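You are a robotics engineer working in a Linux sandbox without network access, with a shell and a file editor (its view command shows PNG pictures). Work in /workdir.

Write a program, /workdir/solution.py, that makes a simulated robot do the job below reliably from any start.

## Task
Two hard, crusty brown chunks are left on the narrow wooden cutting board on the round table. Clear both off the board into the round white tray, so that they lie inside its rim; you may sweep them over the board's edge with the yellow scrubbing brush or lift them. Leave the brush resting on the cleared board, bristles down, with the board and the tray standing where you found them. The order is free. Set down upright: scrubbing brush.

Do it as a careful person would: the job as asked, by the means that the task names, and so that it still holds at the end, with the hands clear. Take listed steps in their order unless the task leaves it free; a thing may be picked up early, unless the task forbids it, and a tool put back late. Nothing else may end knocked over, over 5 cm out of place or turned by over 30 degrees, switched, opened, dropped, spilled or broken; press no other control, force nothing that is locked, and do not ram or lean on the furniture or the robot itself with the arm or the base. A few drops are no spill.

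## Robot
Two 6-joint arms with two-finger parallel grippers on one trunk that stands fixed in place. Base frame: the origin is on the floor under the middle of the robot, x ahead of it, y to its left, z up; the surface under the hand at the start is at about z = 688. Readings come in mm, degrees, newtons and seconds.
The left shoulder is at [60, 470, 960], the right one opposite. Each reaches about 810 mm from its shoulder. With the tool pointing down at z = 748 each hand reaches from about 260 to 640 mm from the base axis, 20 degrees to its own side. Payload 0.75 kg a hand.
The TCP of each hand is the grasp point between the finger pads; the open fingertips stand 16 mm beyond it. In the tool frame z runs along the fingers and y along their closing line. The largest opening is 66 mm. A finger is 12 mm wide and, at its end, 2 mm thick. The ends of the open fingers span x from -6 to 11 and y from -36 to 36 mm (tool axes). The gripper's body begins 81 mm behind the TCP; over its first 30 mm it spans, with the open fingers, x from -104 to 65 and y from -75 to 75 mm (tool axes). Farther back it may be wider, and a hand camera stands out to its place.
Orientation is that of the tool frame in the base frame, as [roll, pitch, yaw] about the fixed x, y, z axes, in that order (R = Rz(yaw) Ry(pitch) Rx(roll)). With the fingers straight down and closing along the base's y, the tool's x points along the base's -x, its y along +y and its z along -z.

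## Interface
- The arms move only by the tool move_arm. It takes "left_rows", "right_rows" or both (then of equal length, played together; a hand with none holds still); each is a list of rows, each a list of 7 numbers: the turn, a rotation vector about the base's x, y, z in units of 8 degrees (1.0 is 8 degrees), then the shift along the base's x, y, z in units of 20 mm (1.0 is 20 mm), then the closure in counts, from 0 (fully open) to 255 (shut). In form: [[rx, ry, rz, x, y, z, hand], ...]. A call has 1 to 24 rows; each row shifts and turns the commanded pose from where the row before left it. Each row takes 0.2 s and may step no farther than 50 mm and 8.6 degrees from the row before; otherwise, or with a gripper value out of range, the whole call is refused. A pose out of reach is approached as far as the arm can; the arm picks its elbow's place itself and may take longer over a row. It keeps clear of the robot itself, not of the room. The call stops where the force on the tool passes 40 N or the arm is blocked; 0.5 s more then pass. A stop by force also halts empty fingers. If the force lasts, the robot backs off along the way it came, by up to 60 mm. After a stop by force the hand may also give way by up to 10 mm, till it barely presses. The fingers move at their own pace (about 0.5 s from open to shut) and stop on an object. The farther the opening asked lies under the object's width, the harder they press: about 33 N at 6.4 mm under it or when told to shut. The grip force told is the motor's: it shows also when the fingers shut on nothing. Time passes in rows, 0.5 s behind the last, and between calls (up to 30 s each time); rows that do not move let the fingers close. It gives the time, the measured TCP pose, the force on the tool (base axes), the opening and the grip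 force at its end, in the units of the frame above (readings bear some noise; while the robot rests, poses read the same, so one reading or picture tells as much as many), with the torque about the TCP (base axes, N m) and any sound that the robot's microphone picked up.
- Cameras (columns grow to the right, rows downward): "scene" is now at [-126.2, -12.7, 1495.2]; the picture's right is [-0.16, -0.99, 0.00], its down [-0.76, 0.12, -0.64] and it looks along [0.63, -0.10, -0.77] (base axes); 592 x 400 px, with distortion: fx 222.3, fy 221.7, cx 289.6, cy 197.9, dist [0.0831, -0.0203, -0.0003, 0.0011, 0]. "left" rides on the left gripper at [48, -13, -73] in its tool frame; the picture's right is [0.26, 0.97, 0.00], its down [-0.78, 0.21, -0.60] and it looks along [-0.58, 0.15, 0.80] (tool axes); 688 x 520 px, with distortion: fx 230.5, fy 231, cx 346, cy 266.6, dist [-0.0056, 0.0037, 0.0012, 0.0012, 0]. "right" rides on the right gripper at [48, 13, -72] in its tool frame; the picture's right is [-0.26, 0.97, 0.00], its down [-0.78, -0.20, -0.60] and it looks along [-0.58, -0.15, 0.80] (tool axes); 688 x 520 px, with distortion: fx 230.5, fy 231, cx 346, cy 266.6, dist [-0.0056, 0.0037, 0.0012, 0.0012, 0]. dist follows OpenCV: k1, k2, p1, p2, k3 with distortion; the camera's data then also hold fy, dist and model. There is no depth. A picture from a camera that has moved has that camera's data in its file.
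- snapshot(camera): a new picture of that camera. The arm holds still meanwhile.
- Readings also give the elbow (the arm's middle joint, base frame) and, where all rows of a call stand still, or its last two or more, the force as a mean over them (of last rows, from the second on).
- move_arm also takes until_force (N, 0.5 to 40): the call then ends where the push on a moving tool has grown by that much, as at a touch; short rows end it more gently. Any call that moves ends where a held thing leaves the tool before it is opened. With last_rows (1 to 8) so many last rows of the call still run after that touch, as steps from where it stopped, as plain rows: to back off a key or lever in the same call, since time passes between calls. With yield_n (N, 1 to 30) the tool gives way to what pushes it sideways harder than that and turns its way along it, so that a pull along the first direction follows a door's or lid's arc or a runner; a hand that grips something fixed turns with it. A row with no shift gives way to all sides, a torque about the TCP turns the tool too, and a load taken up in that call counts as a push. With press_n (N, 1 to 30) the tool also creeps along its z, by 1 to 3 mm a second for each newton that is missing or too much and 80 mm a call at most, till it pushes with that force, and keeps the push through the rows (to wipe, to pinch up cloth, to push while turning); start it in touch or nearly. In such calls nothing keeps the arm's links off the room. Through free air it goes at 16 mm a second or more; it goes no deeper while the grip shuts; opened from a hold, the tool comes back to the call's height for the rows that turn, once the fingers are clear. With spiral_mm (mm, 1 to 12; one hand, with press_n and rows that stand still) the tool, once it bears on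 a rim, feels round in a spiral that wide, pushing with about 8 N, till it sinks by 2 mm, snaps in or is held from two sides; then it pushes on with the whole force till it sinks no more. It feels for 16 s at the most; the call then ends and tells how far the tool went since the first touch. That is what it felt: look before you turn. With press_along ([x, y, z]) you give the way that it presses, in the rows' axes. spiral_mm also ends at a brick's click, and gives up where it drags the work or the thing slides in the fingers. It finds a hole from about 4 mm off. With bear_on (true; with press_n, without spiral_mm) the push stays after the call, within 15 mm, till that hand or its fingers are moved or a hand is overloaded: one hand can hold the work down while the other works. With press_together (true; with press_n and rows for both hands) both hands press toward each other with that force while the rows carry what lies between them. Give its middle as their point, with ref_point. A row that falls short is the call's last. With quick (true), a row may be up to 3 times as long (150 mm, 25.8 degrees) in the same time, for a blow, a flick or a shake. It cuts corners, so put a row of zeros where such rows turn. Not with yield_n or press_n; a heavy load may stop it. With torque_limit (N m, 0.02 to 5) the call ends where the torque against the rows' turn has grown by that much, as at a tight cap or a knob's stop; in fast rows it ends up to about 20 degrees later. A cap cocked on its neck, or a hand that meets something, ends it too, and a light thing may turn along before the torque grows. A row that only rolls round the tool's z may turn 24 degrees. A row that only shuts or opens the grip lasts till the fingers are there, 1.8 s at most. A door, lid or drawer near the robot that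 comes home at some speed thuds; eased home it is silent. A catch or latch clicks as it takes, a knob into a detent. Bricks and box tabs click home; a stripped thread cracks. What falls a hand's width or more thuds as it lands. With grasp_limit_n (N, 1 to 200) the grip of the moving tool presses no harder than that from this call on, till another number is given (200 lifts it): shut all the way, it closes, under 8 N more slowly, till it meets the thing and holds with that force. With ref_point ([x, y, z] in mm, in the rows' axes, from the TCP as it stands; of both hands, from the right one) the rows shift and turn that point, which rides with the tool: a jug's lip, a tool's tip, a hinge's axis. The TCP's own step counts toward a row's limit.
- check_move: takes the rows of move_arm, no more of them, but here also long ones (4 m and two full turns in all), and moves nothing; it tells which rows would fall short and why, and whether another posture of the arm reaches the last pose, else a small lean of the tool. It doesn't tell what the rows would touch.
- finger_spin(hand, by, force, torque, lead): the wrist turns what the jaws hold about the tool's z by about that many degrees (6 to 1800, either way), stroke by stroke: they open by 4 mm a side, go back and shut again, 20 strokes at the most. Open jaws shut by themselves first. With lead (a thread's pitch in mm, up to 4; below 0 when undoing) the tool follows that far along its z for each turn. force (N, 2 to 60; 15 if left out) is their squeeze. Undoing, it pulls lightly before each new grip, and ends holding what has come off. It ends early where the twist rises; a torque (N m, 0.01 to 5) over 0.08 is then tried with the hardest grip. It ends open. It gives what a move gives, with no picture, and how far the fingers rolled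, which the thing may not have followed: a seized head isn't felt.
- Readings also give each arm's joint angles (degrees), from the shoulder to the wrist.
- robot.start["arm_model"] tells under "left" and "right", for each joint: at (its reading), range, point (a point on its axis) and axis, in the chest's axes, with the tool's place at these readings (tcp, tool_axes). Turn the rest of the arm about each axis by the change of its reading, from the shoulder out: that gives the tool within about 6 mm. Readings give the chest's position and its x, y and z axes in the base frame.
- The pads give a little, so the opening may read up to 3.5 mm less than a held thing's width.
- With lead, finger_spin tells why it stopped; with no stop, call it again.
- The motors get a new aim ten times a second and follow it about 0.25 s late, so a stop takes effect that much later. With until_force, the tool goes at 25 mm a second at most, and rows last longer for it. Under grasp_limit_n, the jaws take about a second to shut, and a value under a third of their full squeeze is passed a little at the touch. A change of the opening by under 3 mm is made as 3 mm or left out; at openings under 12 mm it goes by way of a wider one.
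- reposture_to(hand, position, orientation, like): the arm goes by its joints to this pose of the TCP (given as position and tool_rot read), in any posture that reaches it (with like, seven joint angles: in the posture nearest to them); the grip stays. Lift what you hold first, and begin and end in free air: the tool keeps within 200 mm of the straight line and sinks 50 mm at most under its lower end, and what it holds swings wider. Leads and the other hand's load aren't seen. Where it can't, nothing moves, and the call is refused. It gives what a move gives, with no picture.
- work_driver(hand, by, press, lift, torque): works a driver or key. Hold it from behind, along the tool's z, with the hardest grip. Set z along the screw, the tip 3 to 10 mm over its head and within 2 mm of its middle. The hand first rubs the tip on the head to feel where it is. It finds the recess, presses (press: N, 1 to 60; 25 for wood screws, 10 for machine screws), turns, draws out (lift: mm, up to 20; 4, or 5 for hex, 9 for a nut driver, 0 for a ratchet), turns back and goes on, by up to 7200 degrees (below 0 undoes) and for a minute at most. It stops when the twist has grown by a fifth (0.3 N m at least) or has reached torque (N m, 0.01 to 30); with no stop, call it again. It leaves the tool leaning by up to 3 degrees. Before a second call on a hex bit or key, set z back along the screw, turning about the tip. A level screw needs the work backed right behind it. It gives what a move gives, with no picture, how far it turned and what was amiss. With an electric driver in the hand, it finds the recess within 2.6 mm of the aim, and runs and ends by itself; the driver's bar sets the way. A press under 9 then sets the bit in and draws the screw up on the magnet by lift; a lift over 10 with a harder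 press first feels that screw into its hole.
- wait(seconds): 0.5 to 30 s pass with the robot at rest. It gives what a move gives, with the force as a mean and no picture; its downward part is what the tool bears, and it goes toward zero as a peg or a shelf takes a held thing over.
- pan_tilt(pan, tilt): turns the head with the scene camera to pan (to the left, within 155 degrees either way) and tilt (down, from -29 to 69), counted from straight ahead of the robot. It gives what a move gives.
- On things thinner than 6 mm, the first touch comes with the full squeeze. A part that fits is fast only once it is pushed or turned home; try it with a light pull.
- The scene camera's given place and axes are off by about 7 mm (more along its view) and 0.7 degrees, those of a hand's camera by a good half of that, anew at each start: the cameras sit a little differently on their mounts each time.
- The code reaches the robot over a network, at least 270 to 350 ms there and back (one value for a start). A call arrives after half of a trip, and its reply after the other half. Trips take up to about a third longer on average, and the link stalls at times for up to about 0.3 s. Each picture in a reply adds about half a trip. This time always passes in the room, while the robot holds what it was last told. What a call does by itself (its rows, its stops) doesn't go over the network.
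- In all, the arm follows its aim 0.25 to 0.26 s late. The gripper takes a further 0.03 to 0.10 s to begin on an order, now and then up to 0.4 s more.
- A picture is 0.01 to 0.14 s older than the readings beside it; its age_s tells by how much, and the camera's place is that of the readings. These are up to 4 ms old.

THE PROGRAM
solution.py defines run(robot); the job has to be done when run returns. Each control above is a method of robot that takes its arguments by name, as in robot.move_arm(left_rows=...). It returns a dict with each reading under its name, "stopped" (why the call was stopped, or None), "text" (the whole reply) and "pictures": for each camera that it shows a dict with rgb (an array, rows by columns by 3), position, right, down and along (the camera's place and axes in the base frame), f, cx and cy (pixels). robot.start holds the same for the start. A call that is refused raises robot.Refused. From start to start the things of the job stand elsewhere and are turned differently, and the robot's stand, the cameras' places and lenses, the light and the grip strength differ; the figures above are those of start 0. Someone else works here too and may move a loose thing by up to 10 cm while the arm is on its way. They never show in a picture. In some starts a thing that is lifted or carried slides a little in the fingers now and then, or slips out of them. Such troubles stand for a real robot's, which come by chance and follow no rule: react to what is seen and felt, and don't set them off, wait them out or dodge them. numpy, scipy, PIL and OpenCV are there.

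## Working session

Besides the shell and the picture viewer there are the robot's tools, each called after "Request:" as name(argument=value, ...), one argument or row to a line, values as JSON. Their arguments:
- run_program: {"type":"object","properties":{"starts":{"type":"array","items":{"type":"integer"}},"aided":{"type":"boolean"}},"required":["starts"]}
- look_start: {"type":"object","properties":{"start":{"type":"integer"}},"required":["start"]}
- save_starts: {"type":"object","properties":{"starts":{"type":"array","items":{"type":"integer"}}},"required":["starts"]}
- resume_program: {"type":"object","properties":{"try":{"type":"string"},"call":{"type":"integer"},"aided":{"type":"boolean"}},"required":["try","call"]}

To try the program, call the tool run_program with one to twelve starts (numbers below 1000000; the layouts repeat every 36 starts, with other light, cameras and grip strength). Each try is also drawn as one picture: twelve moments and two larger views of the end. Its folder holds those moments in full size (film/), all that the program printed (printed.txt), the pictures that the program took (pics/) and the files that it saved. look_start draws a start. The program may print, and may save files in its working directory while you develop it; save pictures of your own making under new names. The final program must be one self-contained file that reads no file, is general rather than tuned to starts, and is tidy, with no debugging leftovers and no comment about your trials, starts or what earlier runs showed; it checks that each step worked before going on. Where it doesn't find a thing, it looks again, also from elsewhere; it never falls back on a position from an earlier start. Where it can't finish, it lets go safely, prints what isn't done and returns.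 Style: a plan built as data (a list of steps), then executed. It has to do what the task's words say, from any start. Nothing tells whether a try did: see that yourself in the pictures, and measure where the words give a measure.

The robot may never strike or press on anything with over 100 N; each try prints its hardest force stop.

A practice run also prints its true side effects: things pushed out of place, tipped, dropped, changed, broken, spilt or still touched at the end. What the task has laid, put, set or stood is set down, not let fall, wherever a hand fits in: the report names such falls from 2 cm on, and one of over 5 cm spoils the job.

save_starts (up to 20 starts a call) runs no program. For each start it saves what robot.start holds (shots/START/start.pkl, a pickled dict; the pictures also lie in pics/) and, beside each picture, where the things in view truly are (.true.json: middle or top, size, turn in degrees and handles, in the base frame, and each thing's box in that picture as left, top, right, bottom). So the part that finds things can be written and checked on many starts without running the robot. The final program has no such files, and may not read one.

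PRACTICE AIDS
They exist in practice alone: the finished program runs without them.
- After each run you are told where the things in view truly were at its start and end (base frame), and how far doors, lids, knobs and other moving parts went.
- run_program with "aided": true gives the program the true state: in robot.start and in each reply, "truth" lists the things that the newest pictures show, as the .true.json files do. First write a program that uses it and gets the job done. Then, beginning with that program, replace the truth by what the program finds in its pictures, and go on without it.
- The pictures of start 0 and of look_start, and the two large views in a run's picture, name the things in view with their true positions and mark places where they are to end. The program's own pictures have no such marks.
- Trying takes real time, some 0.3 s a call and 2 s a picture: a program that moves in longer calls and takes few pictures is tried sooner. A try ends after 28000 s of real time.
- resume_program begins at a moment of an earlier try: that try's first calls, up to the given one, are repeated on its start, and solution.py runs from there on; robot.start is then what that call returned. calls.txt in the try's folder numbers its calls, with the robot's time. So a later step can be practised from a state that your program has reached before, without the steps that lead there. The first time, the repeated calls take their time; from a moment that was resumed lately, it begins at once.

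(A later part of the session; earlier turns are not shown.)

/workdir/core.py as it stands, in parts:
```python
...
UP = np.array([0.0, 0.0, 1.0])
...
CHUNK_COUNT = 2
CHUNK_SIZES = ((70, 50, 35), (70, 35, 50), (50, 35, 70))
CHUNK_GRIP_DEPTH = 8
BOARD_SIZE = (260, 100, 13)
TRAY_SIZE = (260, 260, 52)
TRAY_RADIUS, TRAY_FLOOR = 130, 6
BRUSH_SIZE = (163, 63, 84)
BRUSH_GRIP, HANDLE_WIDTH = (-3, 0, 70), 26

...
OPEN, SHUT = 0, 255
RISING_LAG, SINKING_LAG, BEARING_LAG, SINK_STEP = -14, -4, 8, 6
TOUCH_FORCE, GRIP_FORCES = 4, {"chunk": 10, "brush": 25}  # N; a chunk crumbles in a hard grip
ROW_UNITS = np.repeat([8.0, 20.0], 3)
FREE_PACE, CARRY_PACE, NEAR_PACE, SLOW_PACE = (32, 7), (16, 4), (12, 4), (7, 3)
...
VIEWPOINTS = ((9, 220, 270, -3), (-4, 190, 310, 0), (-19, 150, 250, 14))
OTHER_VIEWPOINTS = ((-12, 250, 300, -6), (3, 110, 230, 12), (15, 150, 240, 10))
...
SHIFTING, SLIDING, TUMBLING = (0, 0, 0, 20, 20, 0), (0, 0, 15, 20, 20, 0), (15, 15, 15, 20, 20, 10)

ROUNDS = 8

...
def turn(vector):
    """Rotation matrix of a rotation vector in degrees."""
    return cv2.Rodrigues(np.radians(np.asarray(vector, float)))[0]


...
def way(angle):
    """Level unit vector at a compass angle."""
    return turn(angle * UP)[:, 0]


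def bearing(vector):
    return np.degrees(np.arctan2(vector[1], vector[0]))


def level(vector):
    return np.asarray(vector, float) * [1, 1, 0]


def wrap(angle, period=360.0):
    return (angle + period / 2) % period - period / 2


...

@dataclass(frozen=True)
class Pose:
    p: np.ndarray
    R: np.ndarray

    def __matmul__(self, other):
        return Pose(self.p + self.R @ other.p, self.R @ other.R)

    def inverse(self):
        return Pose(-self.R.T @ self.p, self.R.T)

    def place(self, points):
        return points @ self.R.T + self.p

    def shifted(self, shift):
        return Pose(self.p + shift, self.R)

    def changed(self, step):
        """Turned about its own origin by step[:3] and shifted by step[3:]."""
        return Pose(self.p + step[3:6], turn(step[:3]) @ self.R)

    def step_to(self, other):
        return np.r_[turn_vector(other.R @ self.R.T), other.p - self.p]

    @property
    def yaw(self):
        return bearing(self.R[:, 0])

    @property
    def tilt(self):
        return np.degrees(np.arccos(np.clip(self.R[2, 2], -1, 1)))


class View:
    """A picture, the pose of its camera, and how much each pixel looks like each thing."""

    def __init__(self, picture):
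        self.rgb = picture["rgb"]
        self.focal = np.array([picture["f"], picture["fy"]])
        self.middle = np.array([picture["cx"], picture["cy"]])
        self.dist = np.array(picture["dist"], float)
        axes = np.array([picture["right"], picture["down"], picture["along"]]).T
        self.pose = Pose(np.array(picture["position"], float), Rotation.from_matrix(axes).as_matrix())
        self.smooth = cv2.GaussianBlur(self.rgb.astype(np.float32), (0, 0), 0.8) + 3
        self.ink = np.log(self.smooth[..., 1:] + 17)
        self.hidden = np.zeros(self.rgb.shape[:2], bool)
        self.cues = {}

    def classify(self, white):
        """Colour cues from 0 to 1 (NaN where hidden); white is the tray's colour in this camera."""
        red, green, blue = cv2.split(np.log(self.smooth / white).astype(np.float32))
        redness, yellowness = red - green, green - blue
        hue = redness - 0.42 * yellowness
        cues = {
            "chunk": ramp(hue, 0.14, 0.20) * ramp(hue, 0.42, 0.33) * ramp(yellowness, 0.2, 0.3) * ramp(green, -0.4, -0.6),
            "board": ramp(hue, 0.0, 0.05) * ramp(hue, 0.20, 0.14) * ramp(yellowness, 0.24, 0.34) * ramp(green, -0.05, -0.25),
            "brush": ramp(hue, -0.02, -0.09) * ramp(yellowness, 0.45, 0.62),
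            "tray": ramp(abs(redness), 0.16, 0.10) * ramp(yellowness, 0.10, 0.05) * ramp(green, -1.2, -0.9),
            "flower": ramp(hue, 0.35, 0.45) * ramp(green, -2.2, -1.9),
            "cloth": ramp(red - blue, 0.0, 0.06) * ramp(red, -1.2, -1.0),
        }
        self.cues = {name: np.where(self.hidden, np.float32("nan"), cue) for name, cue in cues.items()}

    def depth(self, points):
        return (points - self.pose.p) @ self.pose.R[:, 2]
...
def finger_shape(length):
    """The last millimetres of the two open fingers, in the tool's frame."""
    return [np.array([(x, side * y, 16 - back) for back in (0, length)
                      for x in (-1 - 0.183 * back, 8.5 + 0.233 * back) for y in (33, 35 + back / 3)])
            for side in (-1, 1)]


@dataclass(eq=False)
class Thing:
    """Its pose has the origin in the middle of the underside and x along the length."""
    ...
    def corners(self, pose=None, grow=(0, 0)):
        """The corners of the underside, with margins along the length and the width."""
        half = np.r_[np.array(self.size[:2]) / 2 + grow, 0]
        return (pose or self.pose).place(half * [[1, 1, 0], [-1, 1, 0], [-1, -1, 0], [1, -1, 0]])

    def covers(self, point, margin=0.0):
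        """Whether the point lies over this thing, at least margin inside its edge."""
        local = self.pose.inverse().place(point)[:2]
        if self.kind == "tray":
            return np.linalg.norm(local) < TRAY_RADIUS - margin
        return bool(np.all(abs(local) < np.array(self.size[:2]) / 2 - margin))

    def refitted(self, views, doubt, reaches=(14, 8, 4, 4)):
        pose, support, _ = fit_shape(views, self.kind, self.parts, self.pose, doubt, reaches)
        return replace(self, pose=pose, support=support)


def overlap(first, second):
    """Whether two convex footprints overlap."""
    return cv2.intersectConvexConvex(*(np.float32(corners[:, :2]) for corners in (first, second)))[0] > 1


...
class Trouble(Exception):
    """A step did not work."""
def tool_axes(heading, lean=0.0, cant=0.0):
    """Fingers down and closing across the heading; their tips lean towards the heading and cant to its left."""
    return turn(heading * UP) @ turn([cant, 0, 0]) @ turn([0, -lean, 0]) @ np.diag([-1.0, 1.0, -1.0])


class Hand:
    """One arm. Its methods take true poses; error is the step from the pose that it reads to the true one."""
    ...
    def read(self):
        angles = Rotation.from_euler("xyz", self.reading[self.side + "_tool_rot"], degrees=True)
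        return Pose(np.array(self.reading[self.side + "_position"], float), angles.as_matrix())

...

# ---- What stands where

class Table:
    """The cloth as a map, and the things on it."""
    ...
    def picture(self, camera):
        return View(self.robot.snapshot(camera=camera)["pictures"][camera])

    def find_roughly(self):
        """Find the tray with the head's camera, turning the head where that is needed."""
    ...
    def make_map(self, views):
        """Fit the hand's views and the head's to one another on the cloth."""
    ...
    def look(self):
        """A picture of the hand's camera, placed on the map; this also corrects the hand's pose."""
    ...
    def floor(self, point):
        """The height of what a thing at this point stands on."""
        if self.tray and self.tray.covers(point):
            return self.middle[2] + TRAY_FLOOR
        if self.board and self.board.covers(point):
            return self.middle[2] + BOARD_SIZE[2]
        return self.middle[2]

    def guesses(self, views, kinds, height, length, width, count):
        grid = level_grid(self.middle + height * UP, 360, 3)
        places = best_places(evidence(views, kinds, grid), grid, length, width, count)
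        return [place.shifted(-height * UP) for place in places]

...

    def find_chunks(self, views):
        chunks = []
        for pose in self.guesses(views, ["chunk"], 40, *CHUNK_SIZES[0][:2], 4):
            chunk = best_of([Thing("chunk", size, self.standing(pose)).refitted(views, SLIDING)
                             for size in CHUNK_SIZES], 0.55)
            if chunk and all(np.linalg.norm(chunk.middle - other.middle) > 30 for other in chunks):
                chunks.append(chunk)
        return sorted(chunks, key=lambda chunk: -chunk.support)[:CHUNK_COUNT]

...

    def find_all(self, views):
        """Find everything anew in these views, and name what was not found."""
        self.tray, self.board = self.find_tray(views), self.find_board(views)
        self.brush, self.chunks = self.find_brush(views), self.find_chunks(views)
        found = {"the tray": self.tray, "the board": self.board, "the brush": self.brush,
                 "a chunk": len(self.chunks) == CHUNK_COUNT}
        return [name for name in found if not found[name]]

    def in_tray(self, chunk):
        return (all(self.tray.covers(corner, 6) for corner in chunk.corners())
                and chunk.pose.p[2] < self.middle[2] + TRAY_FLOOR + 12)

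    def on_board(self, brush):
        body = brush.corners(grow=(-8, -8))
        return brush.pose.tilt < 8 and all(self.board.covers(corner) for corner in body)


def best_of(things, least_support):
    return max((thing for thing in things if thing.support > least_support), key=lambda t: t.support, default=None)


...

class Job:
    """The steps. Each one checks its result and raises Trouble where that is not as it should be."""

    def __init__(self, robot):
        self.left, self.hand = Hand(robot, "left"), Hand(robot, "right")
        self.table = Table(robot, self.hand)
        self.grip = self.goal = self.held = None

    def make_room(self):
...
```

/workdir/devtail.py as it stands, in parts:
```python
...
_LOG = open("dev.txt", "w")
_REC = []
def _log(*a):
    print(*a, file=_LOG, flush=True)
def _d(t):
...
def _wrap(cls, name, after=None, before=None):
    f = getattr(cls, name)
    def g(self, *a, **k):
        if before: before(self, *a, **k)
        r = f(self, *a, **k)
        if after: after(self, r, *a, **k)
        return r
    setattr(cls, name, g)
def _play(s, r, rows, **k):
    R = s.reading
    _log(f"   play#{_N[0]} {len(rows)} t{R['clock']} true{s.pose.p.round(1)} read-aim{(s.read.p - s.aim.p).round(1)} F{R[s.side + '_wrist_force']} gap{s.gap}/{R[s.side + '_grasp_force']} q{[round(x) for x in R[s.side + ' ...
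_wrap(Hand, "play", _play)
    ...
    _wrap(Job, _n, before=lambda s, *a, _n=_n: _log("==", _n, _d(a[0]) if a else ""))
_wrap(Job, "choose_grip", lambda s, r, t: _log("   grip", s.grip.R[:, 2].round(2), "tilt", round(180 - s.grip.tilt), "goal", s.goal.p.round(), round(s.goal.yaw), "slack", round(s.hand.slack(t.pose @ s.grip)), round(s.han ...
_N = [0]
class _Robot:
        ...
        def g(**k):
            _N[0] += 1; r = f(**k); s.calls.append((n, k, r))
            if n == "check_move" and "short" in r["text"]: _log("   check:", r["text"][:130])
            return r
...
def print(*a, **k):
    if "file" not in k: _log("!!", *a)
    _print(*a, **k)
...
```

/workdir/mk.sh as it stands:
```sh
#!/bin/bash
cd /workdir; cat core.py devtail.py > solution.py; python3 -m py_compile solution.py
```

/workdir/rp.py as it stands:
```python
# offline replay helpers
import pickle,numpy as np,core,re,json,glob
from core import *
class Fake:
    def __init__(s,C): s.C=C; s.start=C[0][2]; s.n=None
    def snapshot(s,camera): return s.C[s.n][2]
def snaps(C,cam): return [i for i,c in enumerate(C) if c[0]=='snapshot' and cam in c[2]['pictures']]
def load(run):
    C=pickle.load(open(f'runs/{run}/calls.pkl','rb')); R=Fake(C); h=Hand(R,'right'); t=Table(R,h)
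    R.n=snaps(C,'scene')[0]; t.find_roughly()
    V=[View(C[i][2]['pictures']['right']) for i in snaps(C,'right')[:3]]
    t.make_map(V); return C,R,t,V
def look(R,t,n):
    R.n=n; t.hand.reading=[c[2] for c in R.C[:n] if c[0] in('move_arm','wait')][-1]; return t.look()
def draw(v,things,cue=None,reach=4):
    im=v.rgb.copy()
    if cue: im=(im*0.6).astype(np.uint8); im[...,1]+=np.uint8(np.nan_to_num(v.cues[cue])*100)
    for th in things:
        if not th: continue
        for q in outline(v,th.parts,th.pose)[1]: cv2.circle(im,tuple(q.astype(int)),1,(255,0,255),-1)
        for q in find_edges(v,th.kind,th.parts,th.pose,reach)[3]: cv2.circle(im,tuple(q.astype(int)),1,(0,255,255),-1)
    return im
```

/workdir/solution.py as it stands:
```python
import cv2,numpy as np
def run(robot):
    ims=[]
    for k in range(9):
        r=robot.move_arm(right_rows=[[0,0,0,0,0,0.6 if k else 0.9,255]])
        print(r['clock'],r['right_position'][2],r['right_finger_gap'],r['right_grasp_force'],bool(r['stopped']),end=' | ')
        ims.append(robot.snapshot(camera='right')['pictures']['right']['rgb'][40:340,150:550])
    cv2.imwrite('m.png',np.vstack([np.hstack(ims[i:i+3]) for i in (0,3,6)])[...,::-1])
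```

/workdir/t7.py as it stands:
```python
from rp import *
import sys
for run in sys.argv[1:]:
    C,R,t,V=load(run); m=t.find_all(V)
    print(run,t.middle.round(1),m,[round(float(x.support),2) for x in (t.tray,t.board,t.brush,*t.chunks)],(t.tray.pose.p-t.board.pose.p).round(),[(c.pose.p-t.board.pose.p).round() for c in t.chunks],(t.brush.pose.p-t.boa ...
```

```bash
cd /workdir; python3 - <<'E'
s=open('core.py').read()
def rep(a,b,n=1):
    global s
    assert s.count(a)==n,(a,s.count(a))
    s=s.replace(a,b)

rep("RISING_LAG, SINKING_LAG, BEARING_LAG, SINK_STEP = -14, -4, 8, 6\n",
"""SINKING_DROOP, RISING_DROOP = -0.4, 1.8  # how far the shoulder hangs beyond its command, by the way that it last went
SINK_STEP, BEARING_LAG, BLOCKED_LAG = 5, 8, 14  # a hand that stays above its command bears on something
""")
rep("BRUSH_GRIP, HANDLE_WIDTH = (-3, 0, 70), 26","BRUSH_GRIP, HANDLE_WIDTH = (-3, 0, 70), 24")
rep("ROUNDS = 8","ROUNDS = 12")

# --- Thing
rep('''    def refitted(self''','''    def touches(self, points, margin):
        """Whether any of the points lies within the margin of this thing, or under it."""
        local = self.pose.inverse().place(points)
        low = local[local[:, 2] < self.size[2] + margin, :2]
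        if self.kind == "tray":
            return bool(np.any(abs(np.linalg.norm(low, axis=1) - TRAY_RADIUS + 4) < 4 + margin))
        return bool(np.any(np.all(abs(low) < np.array(self.size[:2]) / 2 + margin, axis=1)))

    def face_up(self):
        """The same box, described from the face that points most nearly down."""
        axes, middle = self.pose.R, self.middle
        up = int(np.argmax(abs(axes[2])))
        long, short = sorted({0, 1, 2} - {up}, key=lambda axis: -self.size[axis])
        x, z = axes[:, long], axes[:, up] * np.sign(axes[2, up])
        return replace(self, size=(self.size[long], self.size[short], self.size[up]),
                       pose=Pose(middle - z * self.size[up] / 2, np.array([x, np.cross(z, x), z]).T))

    def refitted(self''')
rep('''@dataclass(eq=False)
class Thing:''','''def hand_shape():
    """Points all over the open fingers and the front of the gripper's body, in the tool's frame."""
    fingers = [finger_shape(length) for length in range(5, 80, 5)]
    body = [(x, y, -81) for x in np.linspace(-104, 65, 12) for y in np.linspace(-75, 75, 11)]
    return np.vstack([*itertools.chain(*fingers), body])


@dataclass(eq=False)
class Thing:''')

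# --- Hand
a=s.index('    @property\n    def lag(self):'); b=s.index('# ---- What stands where')
s=s[:a]+'''    @property
    def lag(self):
        """How far the hand is above its command."""
        return self.read.p[2] - self.aim.p[2]

    def outward(self, point):
        return bearing(point - self.shoulder)

    def wrist(self, pose):
        return pose.p - self.hand_length * pose.R[:, 2]

    def slack(self, pose):
        """How much farther the wrist could stretch at this pose."""
        return self.arm_length - np.linalg.norm(self.wrist(pose.changed(-self.error)) - self.shoulder)

    def take_up(self, goal):
        """The pose that will be read a take-up later than now: where the shoulder turns round, friction holds it
        till its command has gone some degrees."""
        wrist = self.wrist(self.read)
        axis = way(self.outward(wrist) + 90)
        forearm = wrist - self.reading[self.side + "_elbow"]
        per_degree = np.radians(np.cross(axis, wrist - self.shoulder)) @ forearm
        droop = (wrist - self.wrist(self.aim)) @ forearm / per_degree
        travel = (self.wrist(goal.changed(-self.error)) - wrist) @ forearm / per_degree
        next_droop = min(droop, SINKING_DROOP) if travel > 0.25 else max(droop, RISING_DROOP) if travel < -0.4 else droop
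        swing = turn((next_droop - droop) * axis)
        return Pose(self.shoulder + swing @ (self.read.p - self.shoulder), swing @ self.read.R)

    def rows(self, start, goals, pace):
        rows = []
        for goal in goals:
            goal = goal.changed(-self.error)
            step = start.step_to(goal)
            count = max(1, int(np.ceil(max(np.linalg.norm(step[3:]) / pace[0], np.linalg.norm(step[:3]) / pace[1]))))
            rows += [[*map(float, step / count / ROW_UNITS), self.closure]] * count
            start = goal
        return rows

    def can_follow(self, goals):
        rows = self.rows(self.read, goals, (1000, 180))
        return "short" not in self.robot.check_move(**{self.side + "_rows": rows})["text"]

    def play(self, rows, **options):
        """Run rows, and tell why they were stopped, if they were."""
        for first in range(0, len(rows), 24):
            batch = rows[first:first + 24]
            self.reading = self.robot.move_arm(**{self.side + "_rows": batch}, **options)
            for row in batch:
                self.aim = self.aim.changed(np.array(row[:6]) * ROW_UNITS)
            if self.reading["stopped"] or "out of reach" in self.reading["text"]:
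                self.aim = self.read
                return self.reading["stopped"] or "out of reach"
        return None

    def move(self, goal, pace=FREE_PACE):
        """Shift the command by what is missing, so that the sag of the soft joints is made up for."""
        stopped = self.play(self.rows(self.take_up(goal), [self.pose], FREE_PACE) + self.rows(self.read, [goal], pace))
        if stopped:
            raise Trouble(f"the {self.side} arm was stopped ({stopped})")

    def rise_to(self, height):
        if self.pose.p[2] < height - 8:
            self.move(self.pose.at_height(height), NEAR_PACE)

    def settle(self, goal, tolerance, pace=NEAR_PACE, tries=4):
        """Move till the tool is within the tolerance (along, across and above its heading), and tell if it is."""
        axes = turn(bearing(goal.R[:, 1]) * UP - 90 * UP)
        for _ in range(tries):
            self.move(goal, pace)
            step = self.pose.step_to(goal)
            if np.all(abs(step[3:] @ axes) < tolerance) and np.linalg.norm(step[:3]) < 3:
                return True
        return False

    def sink(self, goal, touch_height):
        """Go down to the goal in steps too small to press hard, and tell whether something bore the hand before that.

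        Above the height at which a touch is expected it takes a firmer push to tell.
        """
        for _ in range(60):
            height, lag = self.pose.p[2], self.lag
            step = min(SINK_STEP, height - goal.p[2])
            if step < 2:
                return False
            self.move(goal.at_height(height - step), SLOW_PACE)
            if self.lag > max(lag + step / 2, BEARING_LAG if self.pose.p[2] < touch_height + 6 else BLOCKED_LAG):
                break
        return True

    def hold_still(self, **options):
        self.play([[0, 0, 0, 0, 0, 0, self.closure]] * 3, **options)

    def shut(self, force):
        """Meet the thing softly, and only then squeeze it with this force."""
        self.closure = SHUT
        self.hold_still(grasp_limit_n=TOUCH_FORCE)
        self.hold_still(grasp_limit_n=force)

    def open(self):
        self.closure = OPEN
        self.hold_still()

    def holds(self, width):
        return width - 7 < self.gap < width + 6 and self.reading[self.side + "_grasp_force"] > 2


'''+s[b:]
rep('''    def changed(self, step):''','''    def at_height(self, height):
        return Pose(level(self.p) + height * UP, self.R)

    def changed(self, step):''')

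# --- Table
a=s.index('    def find_chunks(self'); b=s.index('    def find_all(self')
s=s[:a]+'''    def find_chunk(self, views, pose):
        """A chunk near this pose, flat on one of its faces unless a tilted one fits clearly better."""
        fits = [Thing("chunk", size, self.standing(pose)).refitted(views, SLIDING) for size in CHUNK_SIZES]
        flat = best_of(fits, -1)
        if flat.support > 0.88:
            return flat
        tilted = [fit.refitted(views, TUMBLING, (14, 10, 8, 6, 4, 4)).face_up() for fit in fits]
        return best_of(tilted, flat.support + 0.1) or flat

    def find_chunks(self, views):
        fits = [self.find_chunk(views, pose) for pose in self.guesses(views, ["chunk"], 40, *CHUNK_SIZES[0][:2], 4)]
        chunks = []
        for chunk in sorted(fits, key=lambda fit: -fit.support):
            if chunk.support > 0.55 and all(np.linalg.norm(chunk.middle - other.middle) > 30 for other in chunks):
                chunks.append(chunk)
        return chunks[:CHUNK_COUNT]

    def standing(self, pose):
        return Pose(level(pose.p) + self.floor(pose.p) * UP, turn(pose.yaw * UP))

'''+s[b:]
rep('''    def in_tray(self, chunk):''','''    def has_room(self, tool, thing, margin):
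        """Whether the open hand at this pose keeps clear of everything but this thing."""
        points = tool.place(hand_shape())
        others = [other for other in (self.tray, self.board, self.brush, *self.chunks) if other is not thing]
        return points[:, 2].min() > self.middle[2] + margin and not any(other.touches(points, margin) for other in others)

    def in_tray(self, chunk):''')

# --- Job
a=s.index('class Job:')
s=s[:a]+'''@dataclass
class Transfer:
    """The move of a thing to a goal. The grip is the pose of the tool in the thing's frame."""
    thing: Thing
    grip: Pose
    goal: Pose

    @property
    def grasp(self):
        return self.thing.pose @ self.grip

    @property
    def release(self):
        return self.goal @ self.grip

    @property
    def width(self):
        return HANDLE_WIDTH if self.thing.kind == "brush" else self.thing.size[1]


def hover(tool):
    """A pose above and a little behind this one."""
    return tool.shifted(70 * UP - 35 * tool.R[:, 2])


def heading(tool):
    return bearing(tool.R[:, 1]) - 90


def grips(thing):
    """Ways to hold a thing, the best first."""
    if thing.kind == "brush":
        point, best_lean = np.array(BRUSH_GRIP, float), 8
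        options = itertools.product(range(2, 45, 6), (0, 8, -8, 15, -15, 22, -22, 29, -29), (0,))
    else:
        point, best_lean = (thing.size[2] - CHUNK_GRIP_DEPTH) * UP, 19
        options = itertools.product(range(-30, 34, 5), (0,), (0, 12, -12))
    options = sorted(options, key=lambda option: abs(option[0] - best_lean) + 4 * abs(option[1]) + 2 * abs(option[2]))
    return [Pose(point + [along, 0, 0], tool_axes(flip, lean, cant)) for lean, cant, along in options for flip in (0, 180)]


class Planner:
    """Finds a grip, a goal and a route that the hand has room for and the arm reaches with a bent elbow."""

    def __init__(self, table, hand):
        self.table, self.hand = table, hand

    def transfer(self, thing):
        """Straight to the thing's place if that can be done, else to a spot on the board from where it can."""
        goals = self.tray_goals if thing.kind == "chunk" else self.board_goals
        for slack, margin in ((36, 4), (24, 2), (12, -3)):
            for transfer in self.transfers(thing, goals, slack, margin):
                return transfer
            for transfer in self.transfers(thing, self.resting_goals, slack, margin):
                if self.leads_on(transfer, goals, slack, margin):
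                    return transfer
        raise Trouble(f"no grip takes the {thing.kind} to its place")

    def leads_on(self, transfer, goals, slack, margin):
        thing, pose = transfer.thing, transfer.thing.pose
        thing.pose = transfer.goal
        found = any(self.transfers(thing, goals, slack, margin))
        thing.pose = pose
        return found

    def transfers(self, thing, goals, slack, margin):
        def suits(tool):
            return (self.hand.slack(tool) > slack and abs(wrap(heading(tool) - self.hand.outward(tool.p))) < 135
                    and self.table.has_room(tool, thing, margin))

        for grip in grips(thing):
            grasp = thing.pose @ grip
            down = [hover(grasp), grasp.shifted(-8 * UP)]
            if not suits(grasp):
                continue
            usable = [goal for goal in goals(thing, grip) if suits(goal @ grip)][:3]
            if not usable or not self.hand.can_follow(down):
                continue
            for goal in usable:
                across = [pose @ grip for pose in self.route(thing, goal)]
                if self.hand.can_follow(down + across + [(goal @ grip).shifted(-12 * UP)]):
                    yield Transfer(thing, grip, goal)

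    def free(self, thing, goals):
        others = [other.corners() for other in (self.table.brush, *self.table.chunks) if other is not thing]
        return [goal for goal in goals if not any(overlap(thing.corners(goal, (10, 16)), other) for other in others)]

    def facing(self, point, grip):
        """A level pose at this point that leaves the hand facing away from the shoulder."""
        return Pose(point, turn((self.hand.outward(point) - heading(grip)) * UP))

    def tray_goals(self, chunk, grip):
        """Places in the tray; first those beside its middle, which leave room for the other chunk."""
        middle = self.table.tray.pose.p + TRAY_FLOOR * UP
        outward = self.hand.outward(middle)
        side = way(outward + 90) * (1 if wrap(self.hand.outward(chunk.pose.p) - outward) > 0 else -1)
        spots = [(back, across) for across in (45, -45, 58, -58, 25, -25, 0) for back in (20, 35)]
        spots += [(back, across) for back in (55, 0, -25, -50) for across in (0, 30, -30, 60, -60) if np.hypot(back, across) < 66]
        return self.free(chunk, [self.facing(middle - back * way(outward) + across * side, grip) for back, across in spots])

    def board_goals(self, brush, _):
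        """The middle of the board, lengthwise either way round; first the way that follows the tray's curve."""
        board, tray = self.table.board.pose, self.table.tray.pose.p
        goals = [Pose(board.p + BOARD_SIZE[2] * UP, turn((board.yaw + flip) * UP)) for flip in (0, 180)]
        swing = wrap(bearing(board.p - tray) - bearing(brush.pose.p - tray))
        return self.free(brush, sorted(goals, key=lambda goal: abs(wrap(goal.yaw - brush.pose.yaw - swing))))

    def resting_goals(self, thing, grip):
        """Spots on the board where a chunk can be put down and gripped anew."""
        spots = [self.table.board.pose.place(np.array([along, 0, BOARD_SIZE[2]])) for along in (0, 30, -30, 60, -60)]
        return self.free(thing, [self.facing(spot, grip) for spot in spots]) if thing.kind == "chunk" else []

    def route(self, thing, goal):
        """Poses of a thing on its way to above the goal: a chunk goes over the tray's rim, the brush low and round it."""
        table, start = self.table, thing.pose
        tray = table.tray.pose.p
        hanging = start.p[2] - thing.corners()[:, 2].min()
        over = thing.kind == "chunk" or table.tray.covers(start.p, -10)
        height = tray[2] + (TRAY_SIZE[2] if over else BOARD_SIZE[2]) + CLEARANCE
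        poses = [start.at_height(max(height + hanging, start.p[2] + 10))]
        count = 1 + int(np.linalg.norm(level(goal.p - start.p)) // (90 if over else 55))
        for share in np.arange(0, count + 1) / count:
            pose = start.changed(share * start.step_to(goal)).at_height(height + (1 - share) * hanging)
            away = way(bearing(pose.p - tray))
            while not over and share < 1 and self.distance_to_tray(thing, pose) < 22:
                pose = pose.shifted(4 * away)
            if share > 0 or np.linalg.norm(level(pose.p - start.p)) > 5:
                poses.append(pose)
        return poses

    def distance_to_tray(self, thing, pose):
        local = abs(pose.inverse().place(self.table.tray.pose.p)[:2])
        return np.linalg.norm(np.maximum(local - np.array(thing.size[:2]) / 2, 0)) - TRAY_RADIUS


class Job:
    """The steps. Each one checks its result and raises Trouble where that is not as it should be."""

    def __init__(self, robot):
        self.left, self.hand = Hand(robot, "left"), Hand(robot, "right")
        self.table = Table(robot, self.hand)
        self.planner = Planner(self.table, self.hand)
        self.transfer = None
        self.carrying = self.surveyed = False

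    def make_room(self):
        """Draw both hands back, out of the head's view of the table."""
        for hand in (self.left, self.hand):
            outward = hand.outward(hand.pose.p)
            hand.move(Pose(hand.shoulder + 230 * way(outward) + 100 * UP, tool_axes(outward)))

    def viewpoint(self, swing, short, height, lean):
        """A pose above the table: swung about the shoulder from the tray, and short of the tray's distance."""
        hand, middle = self.hand, self.table.middle
        outward = hand.outward(middle) + swing
        distance = np.linalg.norm(level(middle - hand.shoulder)) - short
        pose = Pose(hand.shoulder + distance * way(outward), tool_axes(outward, lean)).at_height(middle[2] + height)
        return pose.shifted(min(0, hand.slack(pose) - 50) * way(outward))

    def tour(self, viewpoints, look):
        views = []
        for viewpoint in viewpoints:
            self.hand.move(self.viewpoint(*viewpoint))
            views.append(look())
        return views

    def survey(self):
        """Find all things, looking again from elsewhere for any that is missing."""
        table, self.surveyed = self.table, False
        if table.maps:
            views = self.tour(VIEWPOINTS, table.look)
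        else:
            self.make_room()
            table.find_roughly()
            views = self.tour(VIEWPOINTS, lambda: table.picture(self.hand.side))
            table.make_map(views)
        missing = table.find_all(views)
        if missing:
            missing = table.find_all(self.tour(OTHER_VIEWPOINTS, table.look) + views[-1:])
        if missing:
            raise Trouble("not found: " + ", ".join(missing))
        self.surveyed = True

    def choose_grip(self, thing):
        self.transfer = self.planner.transfer(thing)

    def recheck(self, thing):
        """Look at the thing from where the hand is and bring its pose up to date."""
        seen = thing.refitted([self.table.look()], SLIDING, (24, 14, 8, 6))
        step = thing.pose.step_to(seen.pose)
        along, across = way(thing.pose.yaw), way(thing.pose.yaw + 90)
        if seen.support < 0.45 or abs(step[3:] @ along) > 22 or abs(step[3:] @ across) > 15 or abs(step[2]) > 15:
            raise Trouble(f"the {thing.kind} is no longer where it was")
        if thing.kind == "brush":  # from close by, its ends do not show well
            step[3:] = step[3:] @ across * across
        thing.pose = thing.pose.changed(step)

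    def approach(self, thing):
        """Bring the open fingertips to just above the thing, by sight."""
        hand, transfer = self.hand, self.transfer
        above = hover(transfer.grasp)
        hand.rise_to(above.p[2] + 20)
        hand.move(above.shifted(25 * UP))
        hand.move(above)
        self.recheck(thing)
        for height in (58, 42):
            hand.settle(transfer.grasp.shifted(height * UP), (8, 3, 6), tries=2)
            self.recheck(thing)
        if not hand.settle(transfer.grasp.shifted(35 * UP), (7, 2.5, 5)):
            raise Trouble(f"the hand does not settle above the {thing.kind}")

    def take(self, thing):
        hand, transfer = self.hand, self.transfer
        hand.sink(transfer.grasp, transfer.grasp.p[2])
        if hand.pose.p[2] > transfer.grasp.p[2] + 7:
            raise Trouble(f"the fingers do not get down round the {thing.kind}")
        self.recheck(thing)
        hand.shut(GRIP_FORCES[thing.kind])
        self.check_hold(thing)
        self.carrying = True
        grip = thing.pose.inverse() @ hand.pose
        transfer.grip = Pose(grip.p * [1, 0, 1], grip.R)

    def check_hold(self, thing):
        if not self.hand.holds(self.transfer.width):
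            raise Trouble(f"the {thing.kind} is not in the grip")

    def carry(self, thing):
        hand, transfer = self.hand, self.transfer
        for pose in self.planner.route(thing, transfer.goal):
            tool = pose @ transfer.grip
            hand.move(tool, CARRY_PACE)
            if hand.pose.p[2] < tool.p[2] - 5:
                hand.move(tool, CARRY_PACE)
            self.check_hold(thing)

    def set_down(self, thing):
        """Lower the thing till it bears on what is under it, open, and draw the hand up."""
        hand, transfer = self.hand, self.transfer
        self.table.look()
        release = transfer.release
        if thing.kind == "brush":  # its round handle may or may not have rolled square with the fingers
            cant = np.degrees(np.arcsin(release.R[2, 1]))
            release = release.changed(np.r_[-cant / 2 * way(heading(release)), 0, 0, 0])
        hand.settle(release.shifted(18 * UP), (5, 4, 8), tries=3)
        self.check_hold(thing)
        if not hand.sink(release.shifted(-18 * UP), release.p[2]):
            raise Trouble(f"nothing bears the {thing.kind}")
        self.check_hold(thing)
        thing.pose = self.table.standing(hand.pose @ transfer.grip.inverse())
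        self.carrying = False
        hand.open()
        hand.rise_to(hand.pose.p[2] + 45)
        hand.move(hover(release).shifted(-30 * way(hand.outward(release.p))))

    def let_go(self):
        """Set down whatever is held, open, and rise clear of the table."""
        hand = self.hand
        hand.hold_still()
        if self.carrying and hand.holds(self.transfer.width):
            hand.sink(hand.pose.at_height(self.table.middle[2] + 15), self.table.middle[2] + 70)
        self.carrying = False
        if hand.gap > 10:
            hand.open()
        if self.table.maps:
            hand.rise_to(self.table.middle[2] + 150)
        hand.open()

    def misplaced(self):
        """The chunks that are not in the tray or, once they all are, the brush if it is not on the board."""
        table = self.table
        chunks = [chunk for chunk in table.chunks if not table.in_tray(chunk)]
        return chunks or ([] if table.on_board(table.brush) else [table.brush])


def build_plan(job):
    """The next steps, as (action, arguments); the last one looks at the result. Empty when the job is done."""
    if not job.surveyed:
        return [(job.let_go, ()), (job.survey, ())]
    handling = (job.choose_grip, job.approach, job.take, job.carry, job.set_down)
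    steps = [(action, (thing,)) for thing in job.misplaced() for action in handling]
    return steps and steps + [(job.survey, ())]


def run(robot):
    job = Job(robot)
    for _ in range(ROUNDS):
        plan = build_plan(job)
        if not plan:
            print("Done: both chunks lie in the tray and the brush stands on the board.")
            return
        try:
            for action, arguments in plan:
                action(*arguments)
        except (Trouble, robot.Refused) as trouble:
            print("Trouble:", trouble)
            job.surveyed = False
    print("Not done")
'''
rep("ROUNDS = 12","CLEARANCE = 20  # under a thing that is carried\nROUNDS = 12")
open('core.py','w').write(s)

s=open('devtail.py').read()
a=s.index('_wrap(Job, "choose_grip", lambda'); b=s.index('_N = [0]')
s=s[:a]+'''_wrap(Job, "choose_grip", lambda s, r, t: _log("   grip", s.transfer.grip.p, s.transfer.grip.R[:, 2].round(2), "tilt", round(180 - s.transfer.grip.tilt), "goal", s.transfer.goal.p.round(), round(s.transfer.goal.yaw), "slack", round(s.hand.slack(s.transfer.grasp)), round(s.hand.slack(s.transfer.release))))
_wrap(Hand, "move", lambda s, r, g, *a, **k: _log("        off", g.step_to(s.pose).round(0)))
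_wrap(Job, "carry", lambda s, r, t: s.table.picture("scene"))
'''+s[b:]
s=s.replace('''{r or ''} {[l for l in R['text'].splitlines() if 'sound' in l or 'thud' in l or 'heard' in l] or ''}")''','''{r or ''} {[l for l in R['text'].splitlines() if 'sound' in l or 'thud' in l or 'heard' in l] or ''}", end="")''')
s=s.replace('''def _log(*a):
    print(*a, file=_LOG, flush=True)''','''def _log(*a, end=""):
    _LOG.write(("" if "  off" in str(a[0]) else "\\n") + " ".join(str(x) for x in a).replace("        off", "off")); _LOG.flush()''')
s=s.replace(" q{[round(x) for x in R[s.side + '_joint angles']]}","").replace("read-aim","lag").replace(" F{R[s.side + '_wrist_force']}"," Fz{R[s.side + '_wrist_force'][2]}")
open('devtail.py','w').write(s)
E
./mk.sh; python3 t7.py 009_start0
```

```text
009_start0 [459.2  82.6 698.4] [] [0.94, 0.86, 0.94, 0.98, 0.96] [129. 149.   0.] [array([ 44., -42.,  12.]), array([-41.,  44.,  13.])] [217. -76.   0.]
```

Request:
run_program(
  starts=[0,25,2],
)

```text
start 0: the program ran to its end; ended at 1047 s after 2210 calls; force stops 0; side effects: none; picture: runs/012_start0/film.png
truly, at the start (base frame, mm): panela block middle [375.0, -106.0, 730.0], turned -135.0 degrees; coffee tray top [460.0, 84.0, 705.0], turned -135.0 degrees; panela block middle [290.0, -21.0, 730.0], turned -135.0 degrees; scrubbing brush middle [552.0, -138.0, 741.0], turned 27.0 degrees; fruit board middle [332.0, -64.0, 706.0], turned -45.0 degrees; fabric flower bouquet middle [621.0, 147.0, 941.0], turned -134.0 degrees; round tray middle [460.0, 84.0, 726.0], turned -135.0 degrees; glass vase middle [677.0, 167.0, 800.0], turned -135.0 degrees
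truly, at the end (base frame, mm): panela block middle [379.0, -102.0, 729.0], turned -136.0 degrees; coffee tray top [460.0, 84.0, 705.0], turned -135.0 degrees; panela block middle [430.0, 41.0, 723.0], turned -125.0 degrees; scrubbing brush middle [552.0, -138.0, 741.0], turned 27.0 degrees; fruit board middle [333.0, -63.0, 706.0], turned -45.0 degrees; round tray middle [460.0, 84.0, 726.0], turned -135.0 degrees; fabric flower bouquet middle [621.0, 147.0, 941.0], turned -134.0 degrees; wicker basket middle [820.0, -410.0, 931.0], turned -135.0 degrees; glass vase middle [677.0, 167.0, 800.0], turned -135.0 degrees
Trouble: the chunk is not in the grip
Trouble: no grip takes the chunk to its place
Trouble: no grip takes the chunk to its place
Trouble: no grip takes the chunk to its place
Trouble: no grip takes the chunk to its place
Trouble: no grip takes the chunk to its place
Not done

start 25: the program ran to its end; ended at 203 s after 138 calls; force stops 0; side effects: none; picture: runs/012_start25/film.png
truly, at the start (base frame, mm): panela block middle [340.0, -141.0, 730.0], turned -135.0 degrees; coffee tray top [425.0, 48.0, 705.0], turned -135.0 degrees; panela block middle [255.0, -56.0, 730.0], turned -135.0 degrees; scrubbing brush middle [547.0, -132.0, 741.0], turned -135.0 degrees; fruit board middle [297.0, -99.0, 706.0], turned -45.0 degrees; fabric flower bouquet middle [585.0, 112.0, 941.0], turned -134.0 degrees; round tray middle [425.0, 48.0, 726.0], turned -135.0 degrees; glass vase middle [642.0, 132.0, 800.0], turned -135.0 degrees
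truly, at the end (base frame, mm): panela block middle [452.0, 8.0, 723.0], turned -129.0 degrees; coffee tray top [425.0, 49.0, 705.0], turned -135.0 degrees; panela block middle [376.0, 62.0, 723.0], turned -121.0 degrees; scrubbing brush middle [292.0, -104.0, 754.0], turned 136.0 degrees; fruit board middle [297.0, -99.0, 706.0], turned -45.0 degrees; round tray middle [425.0, 49.0, 726.0], turned -135.0 degrees; fabric flower bouquet middle [583.0, 135.0, 941.0], turned -140.0 degrees; glass vase middle [642.0, 132.0, 800.0], turned -135.0 degrees; wicker basket middle [785.0, -445.0, 931.0], turned -135.0 degrees
Done: both chunks lie in the tray and the brush stands on the board.

start 2: the program ran to its end; ended at 1147 s after 2604 calls; force stops 0; side effects: none; picture: runs/012_start2/film.png
truly, at the start (base frame, mm): panela block middle [375.0, -106.0, 730.0], turned -135.0 degrees; coffee tray top [460.0, 84.0, 705.0], turned -135.0 degrees; panela block middle [290.0, -21.0, 730.0], turned -135.0 degrees; scrubbing brush middle [571.0, -125.0, 742.0], turned -54.0 degrees; fruit board middle [332.0, -64.0, 706.0], turned -45.0 degrees; fabric flower bouquet middle [621.0, 147.0, 941.0], turned -134.0 degrees; round tray middle [460.0, 84.0, 726.0], turned -135.0 degrees
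truly, at the end (base frame, mm): panela block middle [430.0, 43.0, 723.0], turned -124.0 degrees; coffee tray top [460.0, 84.0, 705.0], turned -135.0 degrees; panela block middle [290.0, -21.0, 729.0], turned -135.0 degrees; scrubbing brush middle [571.0, -125.0, 742.0], turned -54.0 degrees; fruit board middle [332.0, -63.0, 706.0], turned -45.0 degrees; round tray middle [460.0, 84.0, 726.0], turned -135.0 degrees; fabric flower bouquet middle [621.0, 147.0, 941.0], turned -134.0 degrees; wicker basket middle [820.0, -410.0, 931.0], turned -135.0 degrees; glass vase middle [677.0, 168.0, 800.0], turned -135.0 degrees
Trouble: no grip takes the chunk to its place
Trouble: no grip takes the chunk to its place
Trouble: no grip takes the chunk to its place
Trouble: no grip takes the chunk to its place
Trouble: no grip takes the chunk to its place
Trouble: no grip takes the chunk to its place
Not done
```

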